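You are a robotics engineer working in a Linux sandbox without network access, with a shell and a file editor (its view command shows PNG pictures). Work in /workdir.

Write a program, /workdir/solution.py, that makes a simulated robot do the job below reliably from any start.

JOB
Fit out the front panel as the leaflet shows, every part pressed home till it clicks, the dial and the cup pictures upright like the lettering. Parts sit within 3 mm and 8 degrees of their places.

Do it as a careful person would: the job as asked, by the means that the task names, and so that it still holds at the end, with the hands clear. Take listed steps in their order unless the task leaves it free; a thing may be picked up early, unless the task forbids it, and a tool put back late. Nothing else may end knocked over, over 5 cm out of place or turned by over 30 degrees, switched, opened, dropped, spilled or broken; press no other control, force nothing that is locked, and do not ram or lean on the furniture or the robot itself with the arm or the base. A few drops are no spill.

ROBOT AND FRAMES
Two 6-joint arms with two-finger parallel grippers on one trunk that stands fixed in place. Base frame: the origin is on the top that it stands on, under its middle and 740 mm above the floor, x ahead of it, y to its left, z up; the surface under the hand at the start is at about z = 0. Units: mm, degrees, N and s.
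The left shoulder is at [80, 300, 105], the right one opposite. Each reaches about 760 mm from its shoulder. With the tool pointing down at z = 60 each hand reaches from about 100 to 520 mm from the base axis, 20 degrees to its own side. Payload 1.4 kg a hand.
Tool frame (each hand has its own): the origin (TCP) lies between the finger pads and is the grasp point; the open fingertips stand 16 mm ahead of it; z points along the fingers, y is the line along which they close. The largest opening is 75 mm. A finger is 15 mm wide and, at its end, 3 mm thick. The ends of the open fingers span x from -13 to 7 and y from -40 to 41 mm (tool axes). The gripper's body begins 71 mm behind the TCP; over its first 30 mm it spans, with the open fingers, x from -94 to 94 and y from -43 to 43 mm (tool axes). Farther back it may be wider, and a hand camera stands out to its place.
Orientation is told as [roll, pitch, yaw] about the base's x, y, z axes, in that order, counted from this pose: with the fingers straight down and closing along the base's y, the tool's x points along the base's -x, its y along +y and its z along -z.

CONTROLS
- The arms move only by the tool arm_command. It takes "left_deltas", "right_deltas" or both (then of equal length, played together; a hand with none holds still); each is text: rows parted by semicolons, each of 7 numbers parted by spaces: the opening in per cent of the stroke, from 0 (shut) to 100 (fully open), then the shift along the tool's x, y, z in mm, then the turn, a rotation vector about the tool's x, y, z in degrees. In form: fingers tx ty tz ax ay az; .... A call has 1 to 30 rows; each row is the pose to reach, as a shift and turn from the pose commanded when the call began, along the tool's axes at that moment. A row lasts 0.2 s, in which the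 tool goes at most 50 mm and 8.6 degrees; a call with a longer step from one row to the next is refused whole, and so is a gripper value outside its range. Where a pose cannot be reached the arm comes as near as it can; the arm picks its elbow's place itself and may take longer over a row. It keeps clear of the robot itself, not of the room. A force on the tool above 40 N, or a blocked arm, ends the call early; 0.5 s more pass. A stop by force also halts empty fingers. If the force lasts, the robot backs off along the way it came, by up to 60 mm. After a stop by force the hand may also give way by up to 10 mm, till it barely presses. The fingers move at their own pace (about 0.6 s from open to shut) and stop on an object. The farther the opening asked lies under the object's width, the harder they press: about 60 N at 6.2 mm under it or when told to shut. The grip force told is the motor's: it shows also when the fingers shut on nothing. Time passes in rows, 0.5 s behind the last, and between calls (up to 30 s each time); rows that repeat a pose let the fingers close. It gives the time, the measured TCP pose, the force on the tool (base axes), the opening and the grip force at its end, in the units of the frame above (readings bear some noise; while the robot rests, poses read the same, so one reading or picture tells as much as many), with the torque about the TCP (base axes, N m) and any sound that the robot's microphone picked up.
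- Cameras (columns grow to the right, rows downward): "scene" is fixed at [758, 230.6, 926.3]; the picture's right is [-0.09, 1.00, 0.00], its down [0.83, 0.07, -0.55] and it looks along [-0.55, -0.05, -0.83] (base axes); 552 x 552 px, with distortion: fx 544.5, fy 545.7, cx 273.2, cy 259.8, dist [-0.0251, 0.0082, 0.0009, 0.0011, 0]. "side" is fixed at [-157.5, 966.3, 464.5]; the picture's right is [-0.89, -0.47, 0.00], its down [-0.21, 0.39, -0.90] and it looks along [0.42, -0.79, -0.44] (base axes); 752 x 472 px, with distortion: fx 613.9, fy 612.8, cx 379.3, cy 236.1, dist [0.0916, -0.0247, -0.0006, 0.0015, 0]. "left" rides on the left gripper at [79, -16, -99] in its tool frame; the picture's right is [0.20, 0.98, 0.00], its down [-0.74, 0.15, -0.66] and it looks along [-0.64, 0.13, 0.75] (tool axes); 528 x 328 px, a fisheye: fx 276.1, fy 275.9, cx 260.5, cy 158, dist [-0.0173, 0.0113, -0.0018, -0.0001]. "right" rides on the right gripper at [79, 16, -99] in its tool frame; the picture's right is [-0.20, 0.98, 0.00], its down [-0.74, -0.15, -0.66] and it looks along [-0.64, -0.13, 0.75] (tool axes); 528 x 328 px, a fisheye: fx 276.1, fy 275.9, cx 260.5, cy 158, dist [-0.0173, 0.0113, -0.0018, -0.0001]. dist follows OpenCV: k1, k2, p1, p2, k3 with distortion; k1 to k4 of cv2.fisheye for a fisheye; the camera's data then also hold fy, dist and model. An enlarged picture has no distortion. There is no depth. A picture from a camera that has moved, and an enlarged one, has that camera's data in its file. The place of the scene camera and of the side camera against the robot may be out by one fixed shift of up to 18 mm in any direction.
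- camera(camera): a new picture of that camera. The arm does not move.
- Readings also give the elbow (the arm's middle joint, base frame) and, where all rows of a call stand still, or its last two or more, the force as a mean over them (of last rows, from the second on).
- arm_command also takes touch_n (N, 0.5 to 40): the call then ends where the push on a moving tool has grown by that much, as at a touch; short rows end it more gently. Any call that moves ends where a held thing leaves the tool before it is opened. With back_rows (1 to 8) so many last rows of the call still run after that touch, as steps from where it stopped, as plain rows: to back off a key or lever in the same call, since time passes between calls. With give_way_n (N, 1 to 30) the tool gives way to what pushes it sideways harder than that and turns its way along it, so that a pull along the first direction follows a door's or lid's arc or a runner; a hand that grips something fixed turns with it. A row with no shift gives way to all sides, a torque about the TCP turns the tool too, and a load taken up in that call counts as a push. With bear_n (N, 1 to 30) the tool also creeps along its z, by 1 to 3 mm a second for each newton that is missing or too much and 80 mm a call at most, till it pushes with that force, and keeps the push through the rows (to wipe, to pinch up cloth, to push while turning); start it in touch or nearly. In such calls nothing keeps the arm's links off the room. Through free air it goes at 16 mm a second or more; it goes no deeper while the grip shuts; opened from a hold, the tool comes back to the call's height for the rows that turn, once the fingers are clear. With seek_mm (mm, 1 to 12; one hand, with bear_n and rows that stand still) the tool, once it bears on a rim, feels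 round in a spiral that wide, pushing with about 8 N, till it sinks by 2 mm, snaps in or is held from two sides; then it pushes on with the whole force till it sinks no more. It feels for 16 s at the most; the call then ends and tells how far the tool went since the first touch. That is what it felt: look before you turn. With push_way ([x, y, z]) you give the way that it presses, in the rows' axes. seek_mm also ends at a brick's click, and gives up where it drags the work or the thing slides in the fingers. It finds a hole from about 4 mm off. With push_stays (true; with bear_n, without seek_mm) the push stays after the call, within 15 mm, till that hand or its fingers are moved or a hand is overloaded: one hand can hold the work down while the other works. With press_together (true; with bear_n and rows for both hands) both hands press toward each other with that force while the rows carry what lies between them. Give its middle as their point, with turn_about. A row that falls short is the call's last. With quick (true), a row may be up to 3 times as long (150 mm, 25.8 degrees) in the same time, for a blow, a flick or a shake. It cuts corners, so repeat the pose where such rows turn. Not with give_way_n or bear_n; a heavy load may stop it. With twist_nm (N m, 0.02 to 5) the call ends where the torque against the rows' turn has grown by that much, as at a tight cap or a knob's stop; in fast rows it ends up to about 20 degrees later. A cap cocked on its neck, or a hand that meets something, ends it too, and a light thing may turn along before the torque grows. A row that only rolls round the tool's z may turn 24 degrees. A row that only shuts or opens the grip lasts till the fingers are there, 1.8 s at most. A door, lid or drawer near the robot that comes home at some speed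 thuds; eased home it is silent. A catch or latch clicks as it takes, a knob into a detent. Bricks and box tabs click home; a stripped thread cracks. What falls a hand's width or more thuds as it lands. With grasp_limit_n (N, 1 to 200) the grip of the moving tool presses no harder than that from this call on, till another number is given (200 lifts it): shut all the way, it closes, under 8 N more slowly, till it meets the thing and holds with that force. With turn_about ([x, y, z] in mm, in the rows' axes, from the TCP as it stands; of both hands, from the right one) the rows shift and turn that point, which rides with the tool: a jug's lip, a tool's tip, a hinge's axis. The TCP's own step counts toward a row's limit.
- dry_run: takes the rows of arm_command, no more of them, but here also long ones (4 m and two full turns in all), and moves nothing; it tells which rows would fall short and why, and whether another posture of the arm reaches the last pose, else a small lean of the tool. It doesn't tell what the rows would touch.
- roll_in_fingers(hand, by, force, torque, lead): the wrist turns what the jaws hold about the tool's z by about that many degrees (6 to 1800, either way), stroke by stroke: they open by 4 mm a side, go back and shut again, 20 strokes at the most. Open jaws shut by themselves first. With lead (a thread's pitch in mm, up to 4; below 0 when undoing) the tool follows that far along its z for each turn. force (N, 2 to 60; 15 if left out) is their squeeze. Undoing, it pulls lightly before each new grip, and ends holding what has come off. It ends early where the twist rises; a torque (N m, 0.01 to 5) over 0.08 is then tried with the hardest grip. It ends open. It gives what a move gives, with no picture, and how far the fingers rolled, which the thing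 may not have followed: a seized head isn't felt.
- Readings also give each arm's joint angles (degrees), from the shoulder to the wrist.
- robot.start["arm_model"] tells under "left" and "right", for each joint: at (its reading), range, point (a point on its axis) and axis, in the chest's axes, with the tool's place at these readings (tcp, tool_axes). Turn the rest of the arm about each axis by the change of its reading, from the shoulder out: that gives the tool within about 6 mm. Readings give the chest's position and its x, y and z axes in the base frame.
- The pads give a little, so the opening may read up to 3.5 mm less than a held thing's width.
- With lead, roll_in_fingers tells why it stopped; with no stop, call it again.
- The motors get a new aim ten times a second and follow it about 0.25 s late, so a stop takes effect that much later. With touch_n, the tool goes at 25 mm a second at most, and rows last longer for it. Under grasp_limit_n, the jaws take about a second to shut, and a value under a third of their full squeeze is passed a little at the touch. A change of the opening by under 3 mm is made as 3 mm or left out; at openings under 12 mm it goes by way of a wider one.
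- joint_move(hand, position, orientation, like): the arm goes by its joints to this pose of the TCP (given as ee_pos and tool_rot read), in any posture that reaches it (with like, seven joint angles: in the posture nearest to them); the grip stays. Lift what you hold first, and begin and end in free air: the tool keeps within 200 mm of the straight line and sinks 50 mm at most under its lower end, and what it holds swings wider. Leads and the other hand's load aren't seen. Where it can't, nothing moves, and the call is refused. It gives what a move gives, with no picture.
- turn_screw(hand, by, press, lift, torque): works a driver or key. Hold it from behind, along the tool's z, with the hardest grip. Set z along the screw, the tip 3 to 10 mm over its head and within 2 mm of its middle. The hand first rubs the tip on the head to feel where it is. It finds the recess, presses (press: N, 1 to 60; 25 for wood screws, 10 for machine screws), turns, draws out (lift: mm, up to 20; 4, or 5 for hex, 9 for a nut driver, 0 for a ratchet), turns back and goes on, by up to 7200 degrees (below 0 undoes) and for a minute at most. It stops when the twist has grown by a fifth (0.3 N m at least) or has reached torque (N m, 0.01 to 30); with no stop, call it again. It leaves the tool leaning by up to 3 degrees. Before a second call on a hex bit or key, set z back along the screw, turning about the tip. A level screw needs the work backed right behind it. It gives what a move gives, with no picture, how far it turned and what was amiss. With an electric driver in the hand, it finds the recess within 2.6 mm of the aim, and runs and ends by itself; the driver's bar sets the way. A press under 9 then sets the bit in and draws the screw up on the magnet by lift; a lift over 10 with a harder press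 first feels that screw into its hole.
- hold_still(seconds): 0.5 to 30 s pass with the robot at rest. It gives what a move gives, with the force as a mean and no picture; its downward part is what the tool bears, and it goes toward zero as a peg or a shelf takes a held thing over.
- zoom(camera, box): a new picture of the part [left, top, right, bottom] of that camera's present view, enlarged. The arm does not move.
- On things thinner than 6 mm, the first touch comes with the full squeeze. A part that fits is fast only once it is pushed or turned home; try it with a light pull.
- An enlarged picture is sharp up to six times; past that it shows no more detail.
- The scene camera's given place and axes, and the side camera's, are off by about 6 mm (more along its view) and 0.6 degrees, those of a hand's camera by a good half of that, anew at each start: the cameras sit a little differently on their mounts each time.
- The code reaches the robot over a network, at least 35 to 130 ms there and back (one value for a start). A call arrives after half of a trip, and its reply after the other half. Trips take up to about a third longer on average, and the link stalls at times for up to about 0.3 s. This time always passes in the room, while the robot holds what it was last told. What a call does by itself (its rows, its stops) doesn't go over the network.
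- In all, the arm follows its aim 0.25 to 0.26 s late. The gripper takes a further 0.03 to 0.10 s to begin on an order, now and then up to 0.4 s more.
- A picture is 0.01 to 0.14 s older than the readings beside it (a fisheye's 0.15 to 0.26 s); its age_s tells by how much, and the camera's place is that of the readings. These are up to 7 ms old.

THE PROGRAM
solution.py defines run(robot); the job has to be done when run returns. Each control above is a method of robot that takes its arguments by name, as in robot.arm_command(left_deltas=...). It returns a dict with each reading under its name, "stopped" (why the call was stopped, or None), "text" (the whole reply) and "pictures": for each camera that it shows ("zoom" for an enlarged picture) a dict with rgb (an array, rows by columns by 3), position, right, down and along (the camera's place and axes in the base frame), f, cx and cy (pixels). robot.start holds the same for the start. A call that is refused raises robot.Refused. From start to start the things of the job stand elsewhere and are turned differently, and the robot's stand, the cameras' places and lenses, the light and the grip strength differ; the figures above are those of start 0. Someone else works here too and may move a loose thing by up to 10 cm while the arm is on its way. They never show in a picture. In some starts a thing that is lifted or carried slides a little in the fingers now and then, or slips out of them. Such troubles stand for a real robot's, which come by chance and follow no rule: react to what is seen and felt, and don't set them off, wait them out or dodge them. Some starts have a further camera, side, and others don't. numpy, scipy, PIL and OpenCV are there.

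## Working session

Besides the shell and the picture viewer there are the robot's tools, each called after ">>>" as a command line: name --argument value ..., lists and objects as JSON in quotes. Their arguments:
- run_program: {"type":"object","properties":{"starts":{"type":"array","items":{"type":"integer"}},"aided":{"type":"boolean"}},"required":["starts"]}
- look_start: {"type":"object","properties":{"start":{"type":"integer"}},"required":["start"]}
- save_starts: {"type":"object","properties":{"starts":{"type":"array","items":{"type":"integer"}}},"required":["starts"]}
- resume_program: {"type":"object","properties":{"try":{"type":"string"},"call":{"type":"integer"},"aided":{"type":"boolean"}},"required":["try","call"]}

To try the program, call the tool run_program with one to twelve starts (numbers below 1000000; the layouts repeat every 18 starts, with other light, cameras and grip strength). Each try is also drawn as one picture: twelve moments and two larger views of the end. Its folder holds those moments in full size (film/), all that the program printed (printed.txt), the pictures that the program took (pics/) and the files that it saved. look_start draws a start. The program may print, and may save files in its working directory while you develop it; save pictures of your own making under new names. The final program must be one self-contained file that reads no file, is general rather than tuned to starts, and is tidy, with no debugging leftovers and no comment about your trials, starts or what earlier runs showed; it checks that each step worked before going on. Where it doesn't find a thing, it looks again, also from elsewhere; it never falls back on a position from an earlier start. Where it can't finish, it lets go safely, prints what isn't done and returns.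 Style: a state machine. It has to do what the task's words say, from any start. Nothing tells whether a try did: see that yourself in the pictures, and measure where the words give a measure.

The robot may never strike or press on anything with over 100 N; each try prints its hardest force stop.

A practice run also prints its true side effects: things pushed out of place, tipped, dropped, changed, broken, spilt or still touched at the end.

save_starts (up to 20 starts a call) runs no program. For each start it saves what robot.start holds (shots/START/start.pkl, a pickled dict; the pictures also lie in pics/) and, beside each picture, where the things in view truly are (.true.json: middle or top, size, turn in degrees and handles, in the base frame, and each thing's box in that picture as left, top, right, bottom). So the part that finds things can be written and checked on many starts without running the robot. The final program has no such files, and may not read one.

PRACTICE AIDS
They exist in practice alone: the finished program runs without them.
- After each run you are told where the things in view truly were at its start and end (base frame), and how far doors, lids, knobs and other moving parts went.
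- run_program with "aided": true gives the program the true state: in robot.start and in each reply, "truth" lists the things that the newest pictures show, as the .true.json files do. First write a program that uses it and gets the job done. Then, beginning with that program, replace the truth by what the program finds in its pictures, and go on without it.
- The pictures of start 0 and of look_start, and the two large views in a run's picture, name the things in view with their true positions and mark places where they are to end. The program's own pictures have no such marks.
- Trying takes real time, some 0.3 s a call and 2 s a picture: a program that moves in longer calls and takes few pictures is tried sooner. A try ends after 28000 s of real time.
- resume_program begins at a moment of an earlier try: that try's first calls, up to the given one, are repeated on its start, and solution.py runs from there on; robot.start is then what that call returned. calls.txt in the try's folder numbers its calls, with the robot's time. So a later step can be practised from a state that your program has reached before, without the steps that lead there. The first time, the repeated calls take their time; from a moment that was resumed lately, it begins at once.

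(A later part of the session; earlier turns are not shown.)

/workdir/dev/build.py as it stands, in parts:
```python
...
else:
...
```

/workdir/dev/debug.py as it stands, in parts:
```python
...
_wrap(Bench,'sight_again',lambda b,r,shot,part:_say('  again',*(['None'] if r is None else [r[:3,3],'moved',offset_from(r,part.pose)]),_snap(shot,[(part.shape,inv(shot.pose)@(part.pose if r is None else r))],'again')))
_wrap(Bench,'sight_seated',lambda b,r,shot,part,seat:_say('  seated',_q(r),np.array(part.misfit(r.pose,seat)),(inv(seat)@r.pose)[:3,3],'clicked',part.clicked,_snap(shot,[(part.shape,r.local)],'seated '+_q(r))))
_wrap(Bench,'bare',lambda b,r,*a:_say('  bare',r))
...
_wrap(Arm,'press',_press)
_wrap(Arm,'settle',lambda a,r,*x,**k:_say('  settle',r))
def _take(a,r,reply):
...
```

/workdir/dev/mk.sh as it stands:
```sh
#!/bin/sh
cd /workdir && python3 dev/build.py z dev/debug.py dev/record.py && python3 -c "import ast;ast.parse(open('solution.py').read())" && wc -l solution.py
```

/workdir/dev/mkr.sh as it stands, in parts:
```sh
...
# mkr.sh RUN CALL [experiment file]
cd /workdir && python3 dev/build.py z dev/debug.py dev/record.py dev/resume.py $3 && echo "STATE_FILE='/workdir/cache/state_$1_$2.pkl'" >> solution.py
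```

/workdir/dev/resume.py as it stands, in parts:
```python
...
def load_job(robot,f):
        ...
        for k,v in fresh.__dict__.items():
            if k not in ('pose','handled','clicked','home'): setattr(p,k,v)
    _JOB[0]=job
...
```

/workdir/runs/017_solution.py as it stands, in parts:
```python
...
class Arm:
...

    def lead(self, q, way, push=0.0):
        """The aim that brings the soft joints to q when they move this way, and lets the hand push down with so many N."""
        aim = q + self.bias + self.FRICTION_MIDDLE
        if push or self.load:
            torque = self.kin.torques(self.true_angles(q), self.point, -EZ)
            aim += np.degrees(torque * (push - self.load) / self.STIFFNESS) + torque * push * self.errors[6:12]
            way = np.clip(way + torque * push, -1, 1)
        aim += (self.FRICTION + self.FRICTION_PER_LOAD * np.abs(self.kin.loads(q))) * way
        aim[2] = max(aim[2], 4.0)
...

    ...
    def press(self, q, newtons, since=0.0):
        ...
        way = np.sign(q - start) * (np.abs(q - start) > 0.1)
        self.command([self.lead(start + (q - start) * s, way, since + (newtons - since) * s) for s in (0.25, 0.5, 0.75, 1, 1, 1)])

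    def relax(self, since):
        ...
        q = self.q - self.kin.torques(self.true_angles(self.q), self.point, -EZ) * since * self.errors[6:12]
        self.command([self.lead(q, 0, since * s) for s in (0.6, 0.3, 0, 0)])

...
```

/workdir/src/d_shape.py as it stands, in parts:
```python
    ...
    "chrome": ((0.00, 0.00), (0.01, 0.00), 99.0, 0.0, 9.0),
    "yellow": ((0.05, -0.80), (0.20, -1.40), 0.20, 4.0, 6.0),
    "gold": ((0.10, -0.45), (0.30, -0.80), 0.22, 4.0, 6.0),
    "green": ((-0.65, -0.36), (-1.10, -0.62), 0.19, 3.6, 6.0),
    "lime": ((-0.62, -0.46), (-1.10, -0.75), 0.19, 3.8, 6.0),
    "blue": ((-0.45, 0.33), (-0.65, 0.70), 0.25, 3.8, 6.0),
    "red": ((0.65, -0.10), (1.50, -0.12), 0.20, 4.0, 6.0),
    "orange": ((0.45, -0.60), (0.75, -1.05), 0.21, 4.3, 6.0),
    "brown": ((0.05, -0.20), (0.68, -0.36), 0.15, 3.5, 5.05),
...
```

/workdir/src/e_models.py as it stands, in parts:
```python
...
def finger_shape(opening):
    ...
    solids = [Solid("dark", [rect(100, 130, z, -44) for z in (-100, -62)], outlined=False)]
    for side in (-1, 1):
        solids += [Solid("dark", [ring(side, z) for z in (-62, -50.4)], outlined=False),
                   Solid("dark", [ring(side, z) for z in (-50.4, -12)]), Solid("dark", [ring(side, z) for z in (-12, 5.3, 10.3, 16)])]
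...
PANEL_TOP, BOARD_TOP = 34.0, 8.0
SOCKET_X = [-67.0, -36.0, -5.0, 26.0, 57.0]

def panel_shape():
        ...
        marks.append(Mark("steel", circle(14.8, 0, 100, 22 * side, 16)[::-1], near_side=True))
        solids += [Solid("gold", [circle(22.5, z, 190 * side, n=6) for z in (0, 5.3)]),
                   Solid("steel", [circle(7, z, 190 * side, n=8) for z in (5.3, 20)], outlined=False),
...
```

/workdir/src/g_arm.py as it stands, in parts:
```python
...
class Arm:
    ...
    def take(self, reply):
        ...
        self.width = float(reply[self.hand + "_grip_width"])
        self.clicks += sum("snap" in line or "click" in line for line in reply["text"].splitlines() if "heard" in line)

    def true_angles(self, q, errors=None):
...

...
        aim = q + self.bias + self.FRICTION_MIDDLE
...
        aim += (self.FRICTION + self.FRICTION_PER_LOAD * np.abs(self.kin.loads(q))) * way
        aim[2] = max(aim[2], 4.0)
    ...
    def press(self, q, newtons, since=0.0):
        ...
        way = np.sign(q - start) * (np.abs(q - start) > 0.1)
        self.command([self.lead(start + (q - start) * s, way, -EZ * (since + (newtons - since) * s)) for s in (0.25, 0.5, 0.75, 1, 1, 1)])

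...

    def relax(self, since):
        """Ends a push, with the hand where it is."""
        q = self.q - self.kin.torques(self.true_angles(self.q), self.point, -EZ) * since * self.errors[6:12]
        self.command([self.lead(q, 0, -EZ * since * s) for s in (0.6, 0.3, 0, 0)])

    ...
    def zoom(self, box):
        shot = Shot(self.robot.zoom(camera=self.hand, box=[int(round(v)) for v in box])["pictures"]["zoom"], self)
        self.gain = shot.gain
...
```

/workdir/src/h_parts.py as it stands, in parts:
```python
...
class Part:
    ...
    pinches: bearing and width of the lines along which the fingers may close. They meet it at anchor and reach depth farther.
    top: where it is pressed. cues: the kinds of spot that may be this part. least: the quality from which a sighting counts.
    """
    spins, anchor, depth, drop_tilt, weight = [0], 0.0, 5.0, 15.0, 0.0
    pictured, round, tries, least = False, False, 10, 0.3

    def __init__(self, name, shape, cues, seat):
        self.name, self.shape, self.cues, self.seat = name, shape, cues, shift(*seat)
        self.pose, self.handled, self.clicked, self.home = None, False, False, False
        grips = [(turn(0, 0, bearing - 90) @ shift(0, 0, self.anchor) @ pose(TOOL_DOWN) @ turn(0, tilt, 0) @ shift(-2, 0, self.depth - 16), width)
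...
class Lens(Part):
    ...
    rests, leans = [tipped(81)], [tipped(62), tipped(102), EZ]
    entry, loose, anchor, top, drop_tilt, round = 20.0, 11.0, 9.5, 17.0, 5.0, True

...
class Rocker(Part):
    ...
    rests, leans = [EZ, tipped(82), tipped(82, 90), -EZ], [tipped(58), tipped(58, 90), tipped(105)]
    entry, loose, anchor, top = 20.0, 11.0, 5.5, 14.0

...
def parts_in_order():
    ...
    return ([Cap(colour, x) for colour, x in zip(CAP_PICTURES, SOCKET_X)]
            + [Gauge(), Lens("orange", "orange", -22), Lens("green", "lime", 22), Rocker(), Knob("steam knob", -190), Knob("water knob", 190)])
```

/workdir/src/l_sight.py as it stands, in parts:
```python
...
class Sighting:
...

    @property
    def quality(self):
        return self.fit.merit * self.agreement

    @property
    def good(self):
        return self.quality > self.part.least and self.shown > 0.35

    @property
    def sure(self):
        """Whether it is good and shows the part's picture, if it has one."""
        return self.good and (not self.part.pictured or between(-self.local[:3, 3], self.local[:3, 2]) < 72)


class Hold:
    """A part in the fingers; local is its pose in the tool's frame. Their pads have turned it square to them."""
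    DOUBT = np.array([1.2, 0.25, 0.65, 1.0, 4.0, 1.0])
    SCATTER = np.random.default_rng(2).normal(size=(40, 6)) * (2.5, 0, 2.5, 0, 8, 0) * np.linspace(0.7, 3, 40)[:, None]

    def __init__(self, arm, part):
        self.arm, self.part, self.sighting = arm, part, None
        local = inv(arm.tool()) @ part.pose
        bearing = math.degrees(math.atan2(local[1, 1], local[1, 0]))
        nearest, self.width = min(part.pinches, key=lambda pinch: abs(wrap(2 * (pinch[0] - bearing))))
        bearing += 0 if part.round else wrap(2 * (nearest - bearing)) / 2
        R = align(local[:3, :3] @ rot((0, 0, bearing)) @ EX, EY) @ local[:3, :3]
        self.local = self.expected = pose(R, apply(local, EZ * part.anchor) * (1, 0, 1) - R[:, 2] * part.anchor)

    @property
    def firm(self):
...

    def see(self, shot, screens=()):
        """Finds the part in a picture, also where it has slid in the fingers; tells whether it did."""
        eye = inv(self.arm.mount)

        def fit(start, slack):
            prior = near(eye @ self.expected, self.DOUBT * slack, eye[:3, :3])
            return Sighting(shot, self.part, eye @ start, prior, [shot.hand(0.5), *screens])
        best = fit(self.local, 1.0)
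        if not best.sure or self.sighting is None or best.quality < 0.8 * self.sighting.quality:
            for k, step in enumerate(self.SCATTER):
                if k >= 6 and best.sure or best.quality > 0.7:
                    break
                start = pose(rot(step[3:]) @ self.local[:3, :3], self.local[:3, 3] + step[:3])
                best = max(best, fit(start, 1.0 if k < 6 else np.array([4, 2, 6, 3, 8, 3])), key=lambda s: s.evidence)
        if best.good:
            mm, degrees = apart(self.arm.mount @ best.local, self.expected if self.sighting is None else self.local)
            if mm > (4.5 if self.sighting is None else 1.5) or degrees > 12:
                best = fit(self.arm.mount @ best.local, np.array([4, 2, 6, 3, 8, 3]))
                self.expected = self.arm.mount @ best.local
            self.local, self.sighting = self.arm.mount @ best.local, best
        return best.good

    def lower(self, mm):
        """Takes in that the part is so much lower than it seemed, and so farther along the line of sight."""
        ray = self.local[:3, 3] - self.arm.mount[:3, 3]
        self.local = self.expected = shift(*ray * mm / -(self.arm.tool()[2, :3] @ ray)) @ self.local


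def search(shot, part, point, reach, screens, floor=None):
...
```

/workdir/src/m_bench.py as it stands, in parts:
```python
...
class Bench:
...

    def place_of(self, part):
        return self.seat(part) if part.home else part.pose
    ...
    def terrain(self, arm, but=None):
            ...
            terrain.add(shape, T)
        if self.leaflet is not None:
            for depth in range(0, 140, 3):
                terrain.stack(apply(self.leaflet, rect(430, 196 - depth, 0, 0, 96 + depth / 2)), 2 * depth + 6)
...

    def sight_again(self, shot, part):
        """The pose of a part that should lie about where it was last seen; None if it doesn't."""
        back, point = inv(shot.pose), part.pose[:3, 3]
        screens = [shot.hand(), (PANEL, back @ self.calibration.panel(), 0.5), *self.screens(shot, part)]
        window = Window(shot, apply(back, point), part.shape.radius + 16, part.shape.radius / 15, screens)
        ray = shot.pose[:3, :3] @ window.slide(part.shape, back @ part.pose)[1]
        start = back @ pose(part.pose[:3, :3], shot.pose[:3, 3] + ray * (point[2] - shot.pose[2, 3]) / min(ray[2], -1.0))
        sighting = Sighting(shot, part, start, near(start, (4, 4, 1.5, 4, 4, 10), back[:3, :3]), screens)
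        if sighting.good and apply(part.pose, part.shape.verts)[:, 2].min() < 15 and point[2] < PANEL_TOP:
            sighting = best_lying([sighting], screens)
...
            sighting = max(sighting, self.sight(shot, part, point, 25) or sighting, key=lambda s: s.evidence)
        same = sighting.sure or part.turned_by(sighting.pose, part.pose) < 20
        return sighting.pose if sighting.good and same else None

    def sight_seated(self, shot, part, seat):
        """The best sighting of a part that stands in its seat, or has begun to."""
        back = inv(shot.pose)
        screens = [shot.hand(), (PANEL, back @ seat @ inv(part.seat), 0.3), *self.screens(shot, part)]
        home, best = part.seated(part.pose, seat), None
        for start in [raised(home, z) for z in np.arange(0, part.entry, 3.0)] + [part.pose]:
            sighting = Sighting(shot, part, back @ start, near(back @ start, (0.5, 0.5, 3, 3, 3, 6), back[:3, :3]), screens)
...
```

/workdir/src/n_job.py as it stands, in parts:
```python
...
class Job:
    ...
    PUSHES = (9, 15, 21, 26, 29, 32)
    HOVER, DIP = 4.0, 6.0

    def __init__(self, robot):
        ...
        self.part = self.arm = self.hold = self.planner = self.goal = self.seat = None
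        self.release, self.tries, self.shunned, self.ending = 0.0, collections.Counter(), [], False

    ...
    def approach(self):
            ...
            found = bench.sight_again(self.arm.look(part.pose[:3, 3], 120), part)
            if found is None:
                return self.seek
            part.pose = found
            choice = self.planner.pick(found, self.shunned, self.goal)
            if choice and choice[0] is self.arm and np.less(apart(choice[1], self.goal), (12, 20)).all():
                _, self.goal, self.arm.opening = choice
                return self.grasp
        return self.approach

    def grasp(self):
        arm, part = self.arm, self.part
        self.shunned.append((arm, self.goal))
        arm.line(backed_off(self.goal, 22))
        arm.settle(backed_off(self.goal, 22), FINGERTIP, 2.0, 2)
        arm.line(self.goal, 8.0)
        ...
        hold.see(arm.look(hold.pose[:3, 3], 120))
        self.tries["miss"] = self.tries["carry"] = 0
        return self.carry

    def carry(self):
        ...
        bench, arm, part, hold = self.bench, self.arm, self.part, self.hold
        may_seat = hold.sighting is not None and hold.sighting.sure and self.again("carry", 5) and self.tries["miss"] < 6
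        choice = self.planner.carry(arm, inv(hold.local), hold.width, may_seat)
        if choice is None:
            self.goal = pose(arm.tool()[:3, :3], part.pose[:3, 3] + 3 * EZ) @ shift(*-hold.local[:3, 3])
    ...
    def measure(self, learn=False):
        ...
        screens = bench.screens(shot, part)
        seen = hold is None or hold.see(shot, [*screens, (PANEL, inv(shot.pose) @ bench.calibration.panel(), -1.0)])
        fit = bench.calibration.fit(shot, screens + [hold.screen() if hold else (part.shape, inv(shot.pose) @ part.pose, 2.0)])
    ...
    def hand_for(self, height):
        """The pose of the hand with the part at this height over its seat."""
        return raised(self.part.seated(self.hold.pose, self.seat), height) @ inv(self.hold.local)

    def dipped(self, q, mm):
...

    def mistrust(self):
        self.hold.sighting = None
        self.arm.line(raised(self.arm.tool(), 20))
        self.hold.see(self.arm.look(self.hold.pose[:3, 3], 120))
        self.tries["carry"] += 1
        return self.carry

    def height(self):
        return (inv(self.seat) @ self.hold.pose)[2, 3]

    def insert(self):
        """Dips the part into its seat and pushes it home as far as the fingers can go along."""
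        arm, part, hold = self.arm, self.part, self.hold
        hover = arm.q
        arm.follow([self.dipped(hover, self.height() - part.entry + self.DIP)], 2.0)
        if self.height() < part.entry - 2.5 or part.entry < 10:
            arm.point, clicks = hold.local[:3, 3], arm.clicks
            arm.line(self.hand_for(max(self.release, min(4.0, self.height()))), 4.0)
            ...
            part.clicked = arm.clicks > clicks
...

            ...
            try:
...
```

```bash
cd /workdir && python3 - <<'E'
def sub(f,a,b,n=1):
    s=open(f).read(); assert s.count(a)>=1,(f,a); open(f,'w').write(s.replace(a,b) if n==0 else s.replace(a,b,n))
f='src/g_arm.py'
sub(f,'''    def lead(self, q, way, push=0.0):
        """The aim that brings the soft joints to q when they move this way, and lets the hand push down with so many N."""
        aim = q + self.bias + self.FRICTION_MIDDLE
        if push or self.load:
            torque = self.kin.torques(self.true_angles(q), self.point, -EZ)
            aim += np.degrees(torque * (push - self.load) / self.STIFFNESS) + torque * push * self.errors[6:12]
            way = np.clip(way + torque * push, -1, 1)
''','''    def lead(self, q, way, force=np.zeros(3)):
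        """The aim that brings the soft joints to q when they move this way, and lets the hand exert a force."""
        aim = q + self.bias + self.FRICTION_MIDDLE
        if force.any() or self.load:
            pushing, bearing = self.kin.torques(self.true_angles(q), self.point, np.array([force, self.load * EZ]))
            aim += np.degrees((pushing + bearing) / self.STIFFNESS) + pushing * self.errors[6:12]
            way = np.clip(way + pushing, -1, 1)
''')
sub(f,"way, since + (newtons - since) * s) for s","way, -EZ * (since + (newtons - since) * s)) for s")
sub(f,"self.lead(q, 0, since * s)","self.lead(q, 0, -EZ * since * s)")
sub(f,'''    def relax(self, since):
''','''    def rub(self, q, down, sideways):
        """Pushes down, and sideways in a direction that goes round and round, harder and harder."""
        share, bearing = np.linspace(0.2, 1, 27), np.radians(np.arange(27) * 40)
        forces = np.column_stack([sideways * share * np.cos(bearing), sideways * share * np.sin(bearing), np.full(27, -down)])
        self.command([self.lead(q, 0, force) for force in [*forces, *[-down * EZ] * 3]])

    def relax(self, since):
''')
E
cat > dev/x20.py <<'E'
def experiment(job):
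    arm,part,hold=job.arm,job.part,job.hold
    def where(tag):
        r=job.robot.camera(camera='side'); t=[x for x in r['truth'] if x['name']=='green pilot lens'][0]
        print(tag,'h',round(Job.__dict__['height'](job),1),apply(inv(job.seat)@arm.tool(),hold.foot)[:2],'true',t['centre'],t['tilt'],'F',arm.reply[arm.hand+'_contact_force'])
    hover=arm.q; T0=arm.tool(); arm.point=hold.foot
    for off,down,side in (((0,0),3,3),((0,-2),3,3),((2.5,0),3,3),((-4,0),3,3),((0,4),3,3),((0,-2),2,5),((3,0),2,5),((0,-2),4,6),((3,0),4,6)):
        if any(off): arm.settle(shift(*off,0)@T0,hold.foot,0.45,4,(1.0,1.0,0.3,0.3,0.3,0.4))
        low=job.dipped(arm.q,job.height()-part.entry+6); up=arm.q
        arm.follow([low],2.0); where(f'{off} dip')
        arm.rub(low,down,side); where(f'   rub {down} {side}')
        arm.line(raised(arm.tool(),27-job.height()),4.0); arm.line(raised(T0,3),4.0)
E
dev/mkr.sh 017_start5 539 dev/x20.py
```

```text
(no output)
```

>>> resume_program --try "017_start5" --call 539 --aided true

```text
start 5: the program ran to its end; ended at 1179 s after 86 calls; force stops 0; side effects: wf lamp green is still touched; picture: runs/019_start5/film.png
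truly, at the start (base frame, mm): front panel middle [266.0, -59.0, 27.0], turned -92.0 degrees; white button cap middle [329.0, 217.0, 9.0], turned -139.0 degrees; yellow button cap middle [482.0, -80.0, 9.0], turned -3.0 degrees; green button cap middle [368.0, 160.0, 17.0], turned -126.0 degrees; blue button cap middle [510.0, -184.0, 9.0], turned -107.0 degrees; red button cap middle [422.0, 156.0, 17.0], turned 90.0 degrees; panel gauge middle [473.0, -372.0, 22.0], turned 101.0 degrees; green pilot lens middle [486.0, 120.0, 8.0], turned 75.0 degrees; orange pilot lens middle [160.0, -326.0, 8.0], turned -38.0 degrees; mains rocker middle [286.0, -413.0, 13.0], turned 37.0 degrees; walnut knob middle [119.0, 179.0, 14.0], turned 60.0 degrees; walnut knob middle [221.0, -320.0, 14.0], turned -6.0 degrees; kitting board middle [405.0, -255.0, 15.0], turned -90.0 degrees; kitting board middle [405.0, 55.0, 4.0], turned -90.0 degrees; leaflet middle [645.0, -153.0, 133.0], turned -90.0 degrees; brass union nut middle [584.0, -597.0, 12.0], turned -91.0 degrees
truly, at the end (base frame, mm): front panel middle [261.0, -61.0, 27.0], turned -93.0 degrees; white button cap middle [265.0, 6.0, 43.0], turned -93.0 degrees; yellow button cap middle [263.0, -25.0, 43.0], turned -92.0 degrees; green button cap middle [261.0, -56.0, 43.0], turned -93.0 degrees; blue button cap middle [260.0, -87.0, 43.0], turned -93.0 degrees; red button cap middle [258.0, -118.0, 43.0], turned 87.0 degrees; panel gauge middle [267.0, 64.0, 28.0], turned -93.0 degrees; green pilot lens middle [285.0, -161.0, 51.0], turned 27.0 degrees; orange pilot lens middle [234.0, -160.0, 31.0], turned -64.0 degrees; mains rocker middle [286.0, -413.0, 13.0], turned 37.0 degrees; walnut knob middle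 [119.0, 179.0, 14.0], turned 60.0 degrees; walnut knob middle [221.0, -320.0, 14.0], turned -6.0 degrees; kitting board middle [405.0, -255.0, 15.0], turned -90.0 degrees; kitting board middle [405.0, 55.0, 4.0], turned -90.0 degrees; leaflet middle [645.0, -153.0, 133.0], turned -90.0 degrees
(0, 0) dip h 22.0 [0.5 0.7] true [285.0, -161.0, 50.0] 2 F [-0.8, -0.2, 1.2]
   rub 3 3 h 4.0 [-1.8 -0.6] true [285.0, -160.0, 33.0] 4 F [-2.9, 1.5, 2.8]
(0, -2) dip h 22.9 [ 3.2 -0. ] true [285.0, -163.0, 51.0] 8 F [-8.7, 7.0, 0.5]
   rub 3 3 h 20.7 [ 2.9 -0. ] true [286.0, -163.0, 51.0] 10 F [-4.0, 5.5, 6.6]
(2.5, 0) dip h 22.7 [0.8 2.8] true [286.0, -162.0, 51.0] 4 F [-0.2, 1.2, 1.4]
   rub 3 3 h 20.5 [0.2 2.6] true [287.0, -162.0, 51.0] 5 F [-4.2, 4.7, 5.5]
(-4, 0) dip h 22.5 [ 1.6 -3.3] true [282.0, -162.0, 51.0] 11 F [-1.4, 2.2, 0.8]
   rub 3 3 h 20.7 [ 1.2 -3.6] true [282.0, -161.0, 51.0] 13 F [4.8, 0.1, 8.0]
(0, 4) dip h 21.2 [-3.8  1.5] true [285.0, -158.0, 49.0] 5 F [0.9, -0.2, 0.6]
   rub 3 3 h 4.4 [-4.7  1.6] true [284.0, -159.0, 33.0] 6 F [-0.9, 1.5, 3.6]
(0, -2) dip h 14.4 [-3.4  2.4] true [286.0, -158.0, 42.0] 11 F [-1.7, 2.8, 0.7]
   rub 2 5 h 5.4 [-1.7 -2. ] true [280.0, -160.0, 33.0] 8 F [-0.7, -0.7, 2.7]
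(3, 0) dip h 23.6 [3.6 5.6] true [288.0, -165.0, 52.0] 7 F [-5.4, 4.0, 0.2]
   rub 2 5 h 22.6 [10.4  9. ] true [291.0, -173.0, 52.0] 6 F [-1.6, 1.7, 3.6]
(0, -2) dip h 23.7 [4.  0.7] true [284.0, -165.0, 52.0] 6 F [-2.9, 1.9, 1.2]
   rub 4 6 h 21.0 [ 6.2 -5.1] true [279.0, -167.0, 51.0] 7 F [5.3, -2.9, 9.2]
(3, 0) dip h 23.5 [1.1 3.2] true [286.0, -162.0, 51.0] 2 F [-0.8, -0.1, 1.4]
   rub 4 6 h 20.9 [5.8 5.9] true [290.0, -167.0, 52.0] 3 F [1.8, -1.7, 7.3]
calls 86 real 211 cpu 1 began 50:04
```

```bash
cd /workdir && python3 - <<'E'
def sub(f,a,b,n=1):
    s=open(f).read(); assert s.count(a)>=1,(f,a); open(f,'w').write(s.replace(a,b) if n==0 else s.replace(a,b,n))
f='src/g_arm.py'
sub(f,'''    def rub(self, q, down, sideways):
        """Pushes down, and sideways in a direction that goes round and round, harder and harder."""
        share, bearing = np.linspace(0.2, 1, 27), np.radians(np.arange(27) * 40)
        forces = np.column_stack([sideways * share * np.cos(bearing), sideways * share * np.sin(bearing), np.full(27, -down)])
        self.command([self.lead(q, 0, force) for force in [*forces, *[-down * EZ] * 3]])
''','''    def rub(self, q, newtons):
        """Pushes down, and more and more sideways in a direction that goes round, so that a chamfer slips off a rim."""
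        ways = [share * rot((0, 0, 40 * k)) @ EX - EZ for k, share in enumerate([*np.linspace(0.2, 1, 27), 0, 0, 0])]
        self.command([self.lead(q, 0, newtons * way) for way in ways])
''')
sub(f,'''        self.clicks += sum("snap" in line or "click" in line for line in reply["text"].splitlines() if "heard" in line)
''','''        self.listen(reply)

    def listen(self, reply):
        self.clicks += sum("snap" in line or "click" in line for line in reply["text"].splitlines() if "heard" in line)
        return reply
''')
sub(f,'''        shot = Shot(self.robot.zoom(camera=self.hand, box=[int(round(v)) for v in box])["pictures"]["zoom"], self)''',
'''        shot = Shot(self.listen(self.robot.zoom(camera=self.hand, box=[int(round(v)) for v in box]))["pictures"]["zoom"], self)''')
f='src/d_shape.py'
sub(f,'"yellow": ((0.05, -0.80), (0.20, -1.40), 0.20, 4.0, 6.0)','"yellow": ((0.05, -0.80), (0.20, -1.40), 0.20, 3.6, 6.0)')
sub(f,'(-1.10, -0.62), 0.19, 3.6, 6.0)','(-1.10, -0.62), 0.19, 3.3, 6.0)')
sub(f,'(-1.10, -0.75), 0.19, 3.8, 6.0)','(-1.10, -0.75), 0.19, 3.3, 6.0)')
sub(f,'(-0.65, 0.70), 0.25, 3.8, 6.0)','(-0.65, 0.70), 0.25, 3.5, 6.0)')
sub(f,'(1.50, -0.12), 0.20, 4.0, 6.0)','(1.50, -0.12), 0.20, 3.6, 6.0)')
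sub(f,'(0.75, -1.05), 0.21, 4.3, 6.0)','(0.75, -1.05), 0.21, 3.6, 6.0)')
f='src/l_sight.py'
sub(f,'''    @property
    def sure(self):
        """Whether it is good and shows the part's picture, if it has one."""
        return self.good and (not self.part.pictured or between(-self.local[:3, 3], self.local[:3, 2]) < 72)
''','''    @property
    def fair(self):
        """Whether it will do where the part is expected anyway."""
        return self.quality > 0.62 * self.part.least and self.shown > 0.35

    @property
    def readable(self):
        """Whether the part's picture faces the camera, if it has one."""
        return not self.part.pictured or between(-self.local[:3, 3], self.local[:3, 2]) < 72

    @property
    def sure(self):
        return self.good and self.readable
''')
s=open(f).read(); i=s.index("class Hold:"); j=s.index("    @property\n    def firm")
s=s[:i]+'''class Hold:
    """A part in the fingers; local is its pose in the tool's frame. Their pads have turned it square to them."""
    DOUBT, SLID = np.array([1.2, 0.25, 0.65, 1.0, 4.0, 1.0]), np.array([4.8, 0.5, 4.0, 3.0, 30.0, 3.0])
    SCATTER = np.random.default_rng(2).normal(size=(40, 6)) * (2.5, 0, 2.5, 0, 8, 0) * np.linspace(0.7, 3, 40)[:, None]

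    def __init__(self, arm, part):
        self.arm, self.part, self.sighting, self.trusted = arm, part, None, True
        local = inv(arm.tool()) @ part.pose
        bearing = math.degrees(math.atan2(local[1, 1], local[1, 0]))
        nearest, self.width = min(part.pinches, key=lambda pinch: abs(wrap(2 * (pinch[0] - bearing))))
        bearing += 0 if part.round else wrap(2 * (nearest - bearing)) / 2
        R = align(local[:3, :3] @ rot((0, 0, bearing)) @ EX, EY) @ local[:3, :3]
        self.local = self.expected = pose(R, apply(local, EZ * part.anchor) * (1, 0, 1) - R[:, 2] * part.anchor)

'''+s[j:]
i=s.index("    def see(self, shot, screens=()):"); j=s.index("    def lower(self, mm):")
s=s[:i]+'''    def see(self, shot, screens=()):
        """Finds the part in a picture, also where it has slid in the fingers; tells whether it did.

        Seen end-on, a part shows too little of its tilt for that to be refined.
        """
        eye, screens = inv(self.arm.mount), [shot.hand(0.5), *screens]
        end_on = between(self.arm.mount[:3, 3] - self.local[:3, 3], self.local[:3, 2]) < self.part.end_on

        def fit(start, doubt, pivoted=False):
            doubt = np.minimum(doubt, [9, 9, 9, 0.7, 0.7, 0.7]) if end_on and not pivoted else doubt
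            return Sighting(shot, self.part, eye @ start, near(eye @ self.expected, doubt, eye[:3, :3]), screens)
        best = fit(self.local, self.DOUBT)
        if not best.sure or self.sighting is None or best.quality < 0.8 * self.sighting.quality:
            for k, step in enumerate(self.SCATTER):
                if k >= 6 and best.sure or best.quality > 0.7:
                    break
                start = pose(rot(step[3:]) @ self.local[:3, :3], self.local[:3, 3] + step[:3])
                other = fit(start, self.DOUBT if k < 6 else self.SLID, k >= 12)
                best = max(best, other, key=lambda s: s.evidence) if k < 12 or other.good else best
        if best.fair:
            mm, degrees = apart(self.arm.mount @ best.local, self.expected if self.sighting is None else self.local)
            if mm > (4.5 if self.sighting is None else 1.5) or degrees > 8:
                best = fit(self.arm.mount @ best.local, self.SLID, degrees > 8)
                self.expected = self.arm.mount @ best.local
            self.local, self.sighting = self.arm.mount @ best.local, best
        return best.fair

'''+s[j:]
open(f,'w').write(s)
f='src/h_parts.py'
sub(f,'''cues: the kinds of spot that may be this part. least: the quality from which a sighting counts.
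''','''cues: the kinds of spot that may be this part. least: the quality from which a sighting counts.
    end_on: the angle from its z within which its head hides the rest of it.
''')
sub(f,"pictured, round, tries, least = False, False, 10, 0.3","pictured, round, tries, least, end_on = False, False, 10, 0.3, 0")
sub(f,"entry, loose, anchor, top, drop_tilt, round = 20.0, 11.0, 9.5, 17.0, 5.0, True","entry, loose, anchor, top, drop_tilt, round, end_on = 20.0, 11.0, 9.5, 17.0, 5.0, True, 24")
sub(f,"entry, loose, anchor, top = 20.0, 11.0, 5.5, 14.0","entry, loose, anchor, top, end_on = 20.0, 11.0, 5.5, 14.0, 15")
sub(f,"self.pose, self.handled, self.clicked, self.home = None, False, False, False","self.pose, self.handled, self.home = None, False, False")
f='src/m_bench.py'
sub(f,'''        if self.leaflet is not None:
            for depth''','''        for x in SHAFT_X:
            terrain.stack(apply(self.calibration.panel(), circle(22, 0, x)), PANEL_TOP + 21)
        if self.leaflet is not None:
            for depth''')
sub(f,'''    def place_of(self, part):''','''    def clicks(self):
        return sum(arm.clicks for arm in self.arms)

    def place_of(self, part):''')
s=open(f).read(); i=s.index("    def sight_again(self"); j=s.index("    def sight_seated(")
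s=s[:i]+'''    def sight_again(self, shot, part):
        """The pose of a part that should lie about where it was last seen; None if it doesn't.

        The flatter the view, the more the earlier sighting has to tell how far off the part is.
        """
        back, point, eye = inv(shot.pose), part.pose[:3, 3], shot.pose[:3, 3]
        screens = [shot.hand(), (PANEL, back @ self.calibration.panel(), 0.5), *self.screens(shot, part)]
        window = Window(shot, apply(back, point), part.shape.radius + 16, part.shape.radius / 15, screens)
        start = pose((back @ part.pose)[:3, :3], unit(window.slide(part.shape, back @ part.pose)[1]) * np.linalg.norm(point - eye))
        steep = unit(eye - point)[2] > 0.55
        sighting = Sighting(shot, part, start, near(start, (4, 4, 3, 4, 4, 10) if steep else (2, 2, 2, 1, 1, 3), back[:3, :3]), screens)
        if not steep:
            return sighting.pose if sighting.fair and apart(sighting.pose, part.pose)[0] < 7 else None
        if sighting.good and apply(part.pose, part.shape.verts)[:, 2].min() < 15 and point[2] < PANEL_TOP:
            sighting = best_lying([sighting], screens)
        if sighting.quality < part.least + 0.12:
            sighting = max(sighting, self.sight(shot, part, point, 25) or sighting, key=lambda s: s.evidence)
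        same = sighting.sure or part.turned_by(sighting.pose, part.pose) < 20
        return sighting.pose if sighting.good and same else None

'''+s[j:]
open(f,'w').write(s)
f='src/e_models.py'
sub(f,"SOCKET_X = [-67.0, -36.0, -5.0, 26.0, 57.0]","SOCKET_X, SHAFT_X = [-67.0, -36.0, -5.0, 26.0, 57.0], [-190.0, 190.0]")
sub(f,'''    for side in (-1, 1):
        marks.append(Mark("steel", circle(14.8''','''    for side, x in zip((-1, 1), SHAFT_X):
        marks.append(Mark("steel", circle(14.8''')
sub(f,"190 * side","x",0)
sub('src/h_parts.py','''Rocker(), Knob("steam knob", -190), Knob("water knob", 190)])''','''Rocker()]
            + [Knob(name, x) for name, x in zip(("steam knob", "water knob"), SHAFT_X)])''')
f='src/n_job.py'
sub(f,"    HOVER, DIP = 4.0, 6.0\n","    HOVER, DIP = 5.0, 5.0\n    TRIES_ASIDE = ((0, 0), (0, 0), (2.5, 0), (-2.5, 0), (0, 2.2), (0, -2.2), (5, 0), (-5, 0))\n")
sub(f,"self.release, self.tries, self.shunned, self.ending = 0.0, collections.Counter(), [], False","self.release, self.tries, self.shunned, self.clicks, self.ending = 0.0, collections.Counter(), [], 0, False")
sub(f,'''            if found is None:
                return self.seek
            part.pose = found
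            choice = self.planner.pick(found, self.shunned, self.goal)
''','''            if found is None and self.again("unseen", 1):
                return self.seek
            part.pose = part.pose if found is None else found
            choice = self.planner.pick(part.pose, self.shunned, self.goal)
''')
sub(f,'''        self.shunned.append((arm, self.goal))
        arm.line(backed_off(self.goal, 22))''','''        self.shunned.append((arm, self.goal))
        self.tries["unseen"] = self.tries["miss"] = self.tries["carry"] = 0
        arm.line(backed_off(self.goal, 22))''')
sub(f,'''        self.tries["miss"] = self.tries["carry"] = 0
        return self.carry''','''        return self.carry''')
sub(f,'''        may_seat = hold.sighting is not None and hold.sighting.sure and self.again("carry", 5) and self.tries["miss"] < 6
        choice = self.planner.carry(arm, inv(hold.local), hold.width, may_seat)
''','''        choice = self.planner.carry(arm, inv(hold.local), hold.width, hold.trusted and not self.ending and self.again("carry", 5))
''')
sub(f,"seen = hold is None or hold.see(shot, [*screens, (PANEL, inv(shot.pose) @ bench.calibration.panel(), -1.0)])",
      "seen = hold is None or hold.see(shot, [*screens, (PANEL, inv(shot.pose) @ bench.calibration.panel(), -1.0)]) and hold.sighting.readable")
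sub(f,'''        """The pose of the hand with the part at this height over its seat."""
        return raised(self.part.seated(self.hold.pose, self.seat), height) @ inv(self.hold.local)
''','''        """The pose of the hand with the part at this height over its seat, and a little aside once it has missed."""
        across, (ahead, aside) = unit(self.arm.tool()[:3, 1] * (1, 1, 0)), self.TRIES_ASIDE[min(self.tries["miss"], 7)]
        return shift(*ahead * np.cross(across, EZ) + aside * across + height * EZ) @ self.part.seated(self.hold.pose, self.seat) @ inv(self.hold.local)
''')
s=open(f).read(); i=s.index("    def mistrust(self):"); j=s.index("    def push(self, q, forces):")
s=s[:i]+'''    def mistrust(self):
        """Lifts the part off, to look at it again and, the second time, to take it anew."""
        arm, hold = self.arm, self.hold
        arm.line(raised(arm.tool(), 25))
        hold.sighting, hold.trusted = None, self.tries["miss"] < 7 and self.again("doubt", 1)
        hold.see(arm.look(hold.pose[:3, 3], 120))
        return self.carry if hold.firm else self.recover

    def height(self):
        return (inv(self.seat) @ self.hold.pose)[2, 3]

    def insert(self):
        """Dips the part into its seat, and pushes it home if the fingers can go along that far."""
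        bench, arm, part, hold = self.bench, self.arm, self.part, self.hold
        hover, self.clicks, sunk = arm.q, bench.clicks(), max(part.entry - 5, 5.0)
        low = self.dipped(hover, self.height() - part.entry + self.DIP + 3 * (part.entry > 10))
        bench.calibration.loosen(1.5)
        arm.follow([low], 2.0)
        if self.height() > sunk:
            arm.point = hold.foot
            arm.rub(low, 3.0)
        arm.point = hold.local[:3, 3]
        if self.height() < max(sunk, 6.5):
            arm.line(self.hand_for(max(self.release, min(4.0, self.height()))), 4.0)
            arm.relax(self.push(arm.angles_for(self.hand_for(self.release)), self.PUSHES if self.release < 2.5 and self.height() < 7 else (4,)))
            if bench.clicks() > self.clicks or not self.measure() or self.height() < max(sunk, 4.5):
                self.let_go(SEAT_SPARE)
                return self.check
        else:
            arm.relax(3.0)
        if self.measure():
            hold.lower(float(np.clip(0.7 * (self.height() - part.entry), -3, 3)))
        arm.follow([self.dipped(hover, -3.0)], 4.0)
        return self.recover if not hold.firm else self.align if self.again("miss", 7) else self.mistrust

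'''+s[j:]
s=s.replace('''            if sighting and sighting.sure:
                break
        else:
            part.clicked = False
            return self.seek
''','''            if sighting and sighting.readable and (sighting.good or k and sighting.fair):
                break
        else:
            return self.seek
''').replace('''        if part.clicked and beside < 3.5 and above < 4 and max(tilted, turned) < 8:
''','''        clicked = bench.clicks() > self.clicks
        if beside < 3.5 and max(tilted, turned) < 8 and (clicked and above < 4 or self.tries["press"] > 2 and above < 1.2):
''').replace('''        part.clicked = False
        return self.approach''','''        return self.approach''').replace('''        arm.point, clicks = FINGERTIP, arm.clicks
        push = self.push(arm.angles_for(T), self.PUSHES)
        part.clicked = part.clicked or arm.clicks > clicks
        arm.relax(push)
''','''        arm.point = FINGERTIP
        bench.calibration.loosen(1.5)
        arm.relax(self.push(arm.angles_for(T), self.PUSHES))
''').replace('''            self.hold.sighting = None
            return self.carry
        bench.sweep(0)''','''            self.hold.trusted = False
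            return self.carry
        bench.sweep(0)''').replace('''            self.hold.sighting = None
            return self.carry
        for arm in self.bench.arms if''','''            return self.carry
        for arm in self.bench.arms if''').replace('self.tries["unseen"] = self.tries["miss"] = self.tries["carry"] = 0','''for what in ("unseen", "miss", "carry", "doubt", "press"):
            self.tries[what] = 0''')
open(f,'w').write(s)
sub('dev/debug.py',"'clicked',part.clicked,","'clicks',b.clicks()-_JOB[0].clicks,")
sub('dev/debug.py',"_wrap(Arm,'settle'","_wrap(Arm,'rub',lambda a,r,*x:_say('  rub'))\n_wrap(Arm,'settle'")
sub('dev/resume.py',"'handled','clicked','home'","'handled','home'")
E
grep -n "clicked" src/*.py; dev/mk.sh; cp solution.py runs/020_solution.py; (timeout 560 python3 dev/ev_plan.py 0 1 3 4 5 8 9 11 12 13 14 16 17 2>&1 | tail -20 | sed 's/[0-9]*:[lr][0-9]*([0-9])>S[0-9]*([0-9])\(rel[0-9]*\)\? *|\? *//g' | cut -c1-400)
```

```text
src/n_job.py:281:        clicked = bench.clicks() > self.clicks
src/n_job.py:282:        if beside < 3.5 and max(tilted, turned) < 8 and (clicked and above < 4 or self.tries["press"] > 2 and above < 1.2):
2531 solution.py
0 6:l12(2)>P1 r45(3)>S36(5)rel3 | 7:l3(0)>P1 l41(3)>S40(6)rel8 | 8:l3(0)>P2 l42(5)>S40(8)rel7 | 
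1 6:l3(0)>P1 r45(3)>S36(5)rel3 | 8:r10(1)>P10 r38(2)>S44(9)rel7 | 
3 0:l27(1)>P22 r2(0)>P2 r42(4)>S48(13)rel2 | 3:l32(4)>P32 l8(0)>S8(0) | 6:l37(4)>S48(11)rel4 | 7:r7(0)>P7 r45(3)>S36(5)rel4 | 
4 8:r42(4)>P45 r4(0)>S4(2)rel5 | 
5 6:r23(8)>P19 r45(3)>S36(5)rel4 | 7:l11(0)>P11 l41(3)>S40(6)rel3 | 
8 6:r7(0)>P7 r45(3)>S36(8)rel4 | 7:r3(0)>P3 r41(3)>S40(6)rel3 | 8:r2(0)>P2 r42(5)>S40(8)rel7 | 
9 0:r37(7)>P43 r42(4)>S48(14)rel2 | 4:l19(1)>P18 l42(4)>S48(14)rel2 5s | 8:r2(0)>P2 r42(5)>S40(10)rel7 | 
11 6:r1(0)>P1 r45(3)>S36(5)rel4 | 7:r35(6)>S52(12)rel8 | 8:r6(4)>P6 r38(2)>S44(7)rel7 | 
12 6:r12(0)>P35 r37(2)>S44(7)rel3 | 7:r34(2)>S48(11)rel5 | 8:r2(0)>P2 l46(3)>S36(5)rel7 | 
13 8:l42(3)>P45 l0(0)>S0(2)rel5 | 
14 
16 
17 6:r13(2)>P48 r37(2)>S44(9)rel2 | 7:r31(5)>S52(10)rel8 | 8:r46(3)>P36 r0(0)>S0(2)rel5 | 
```

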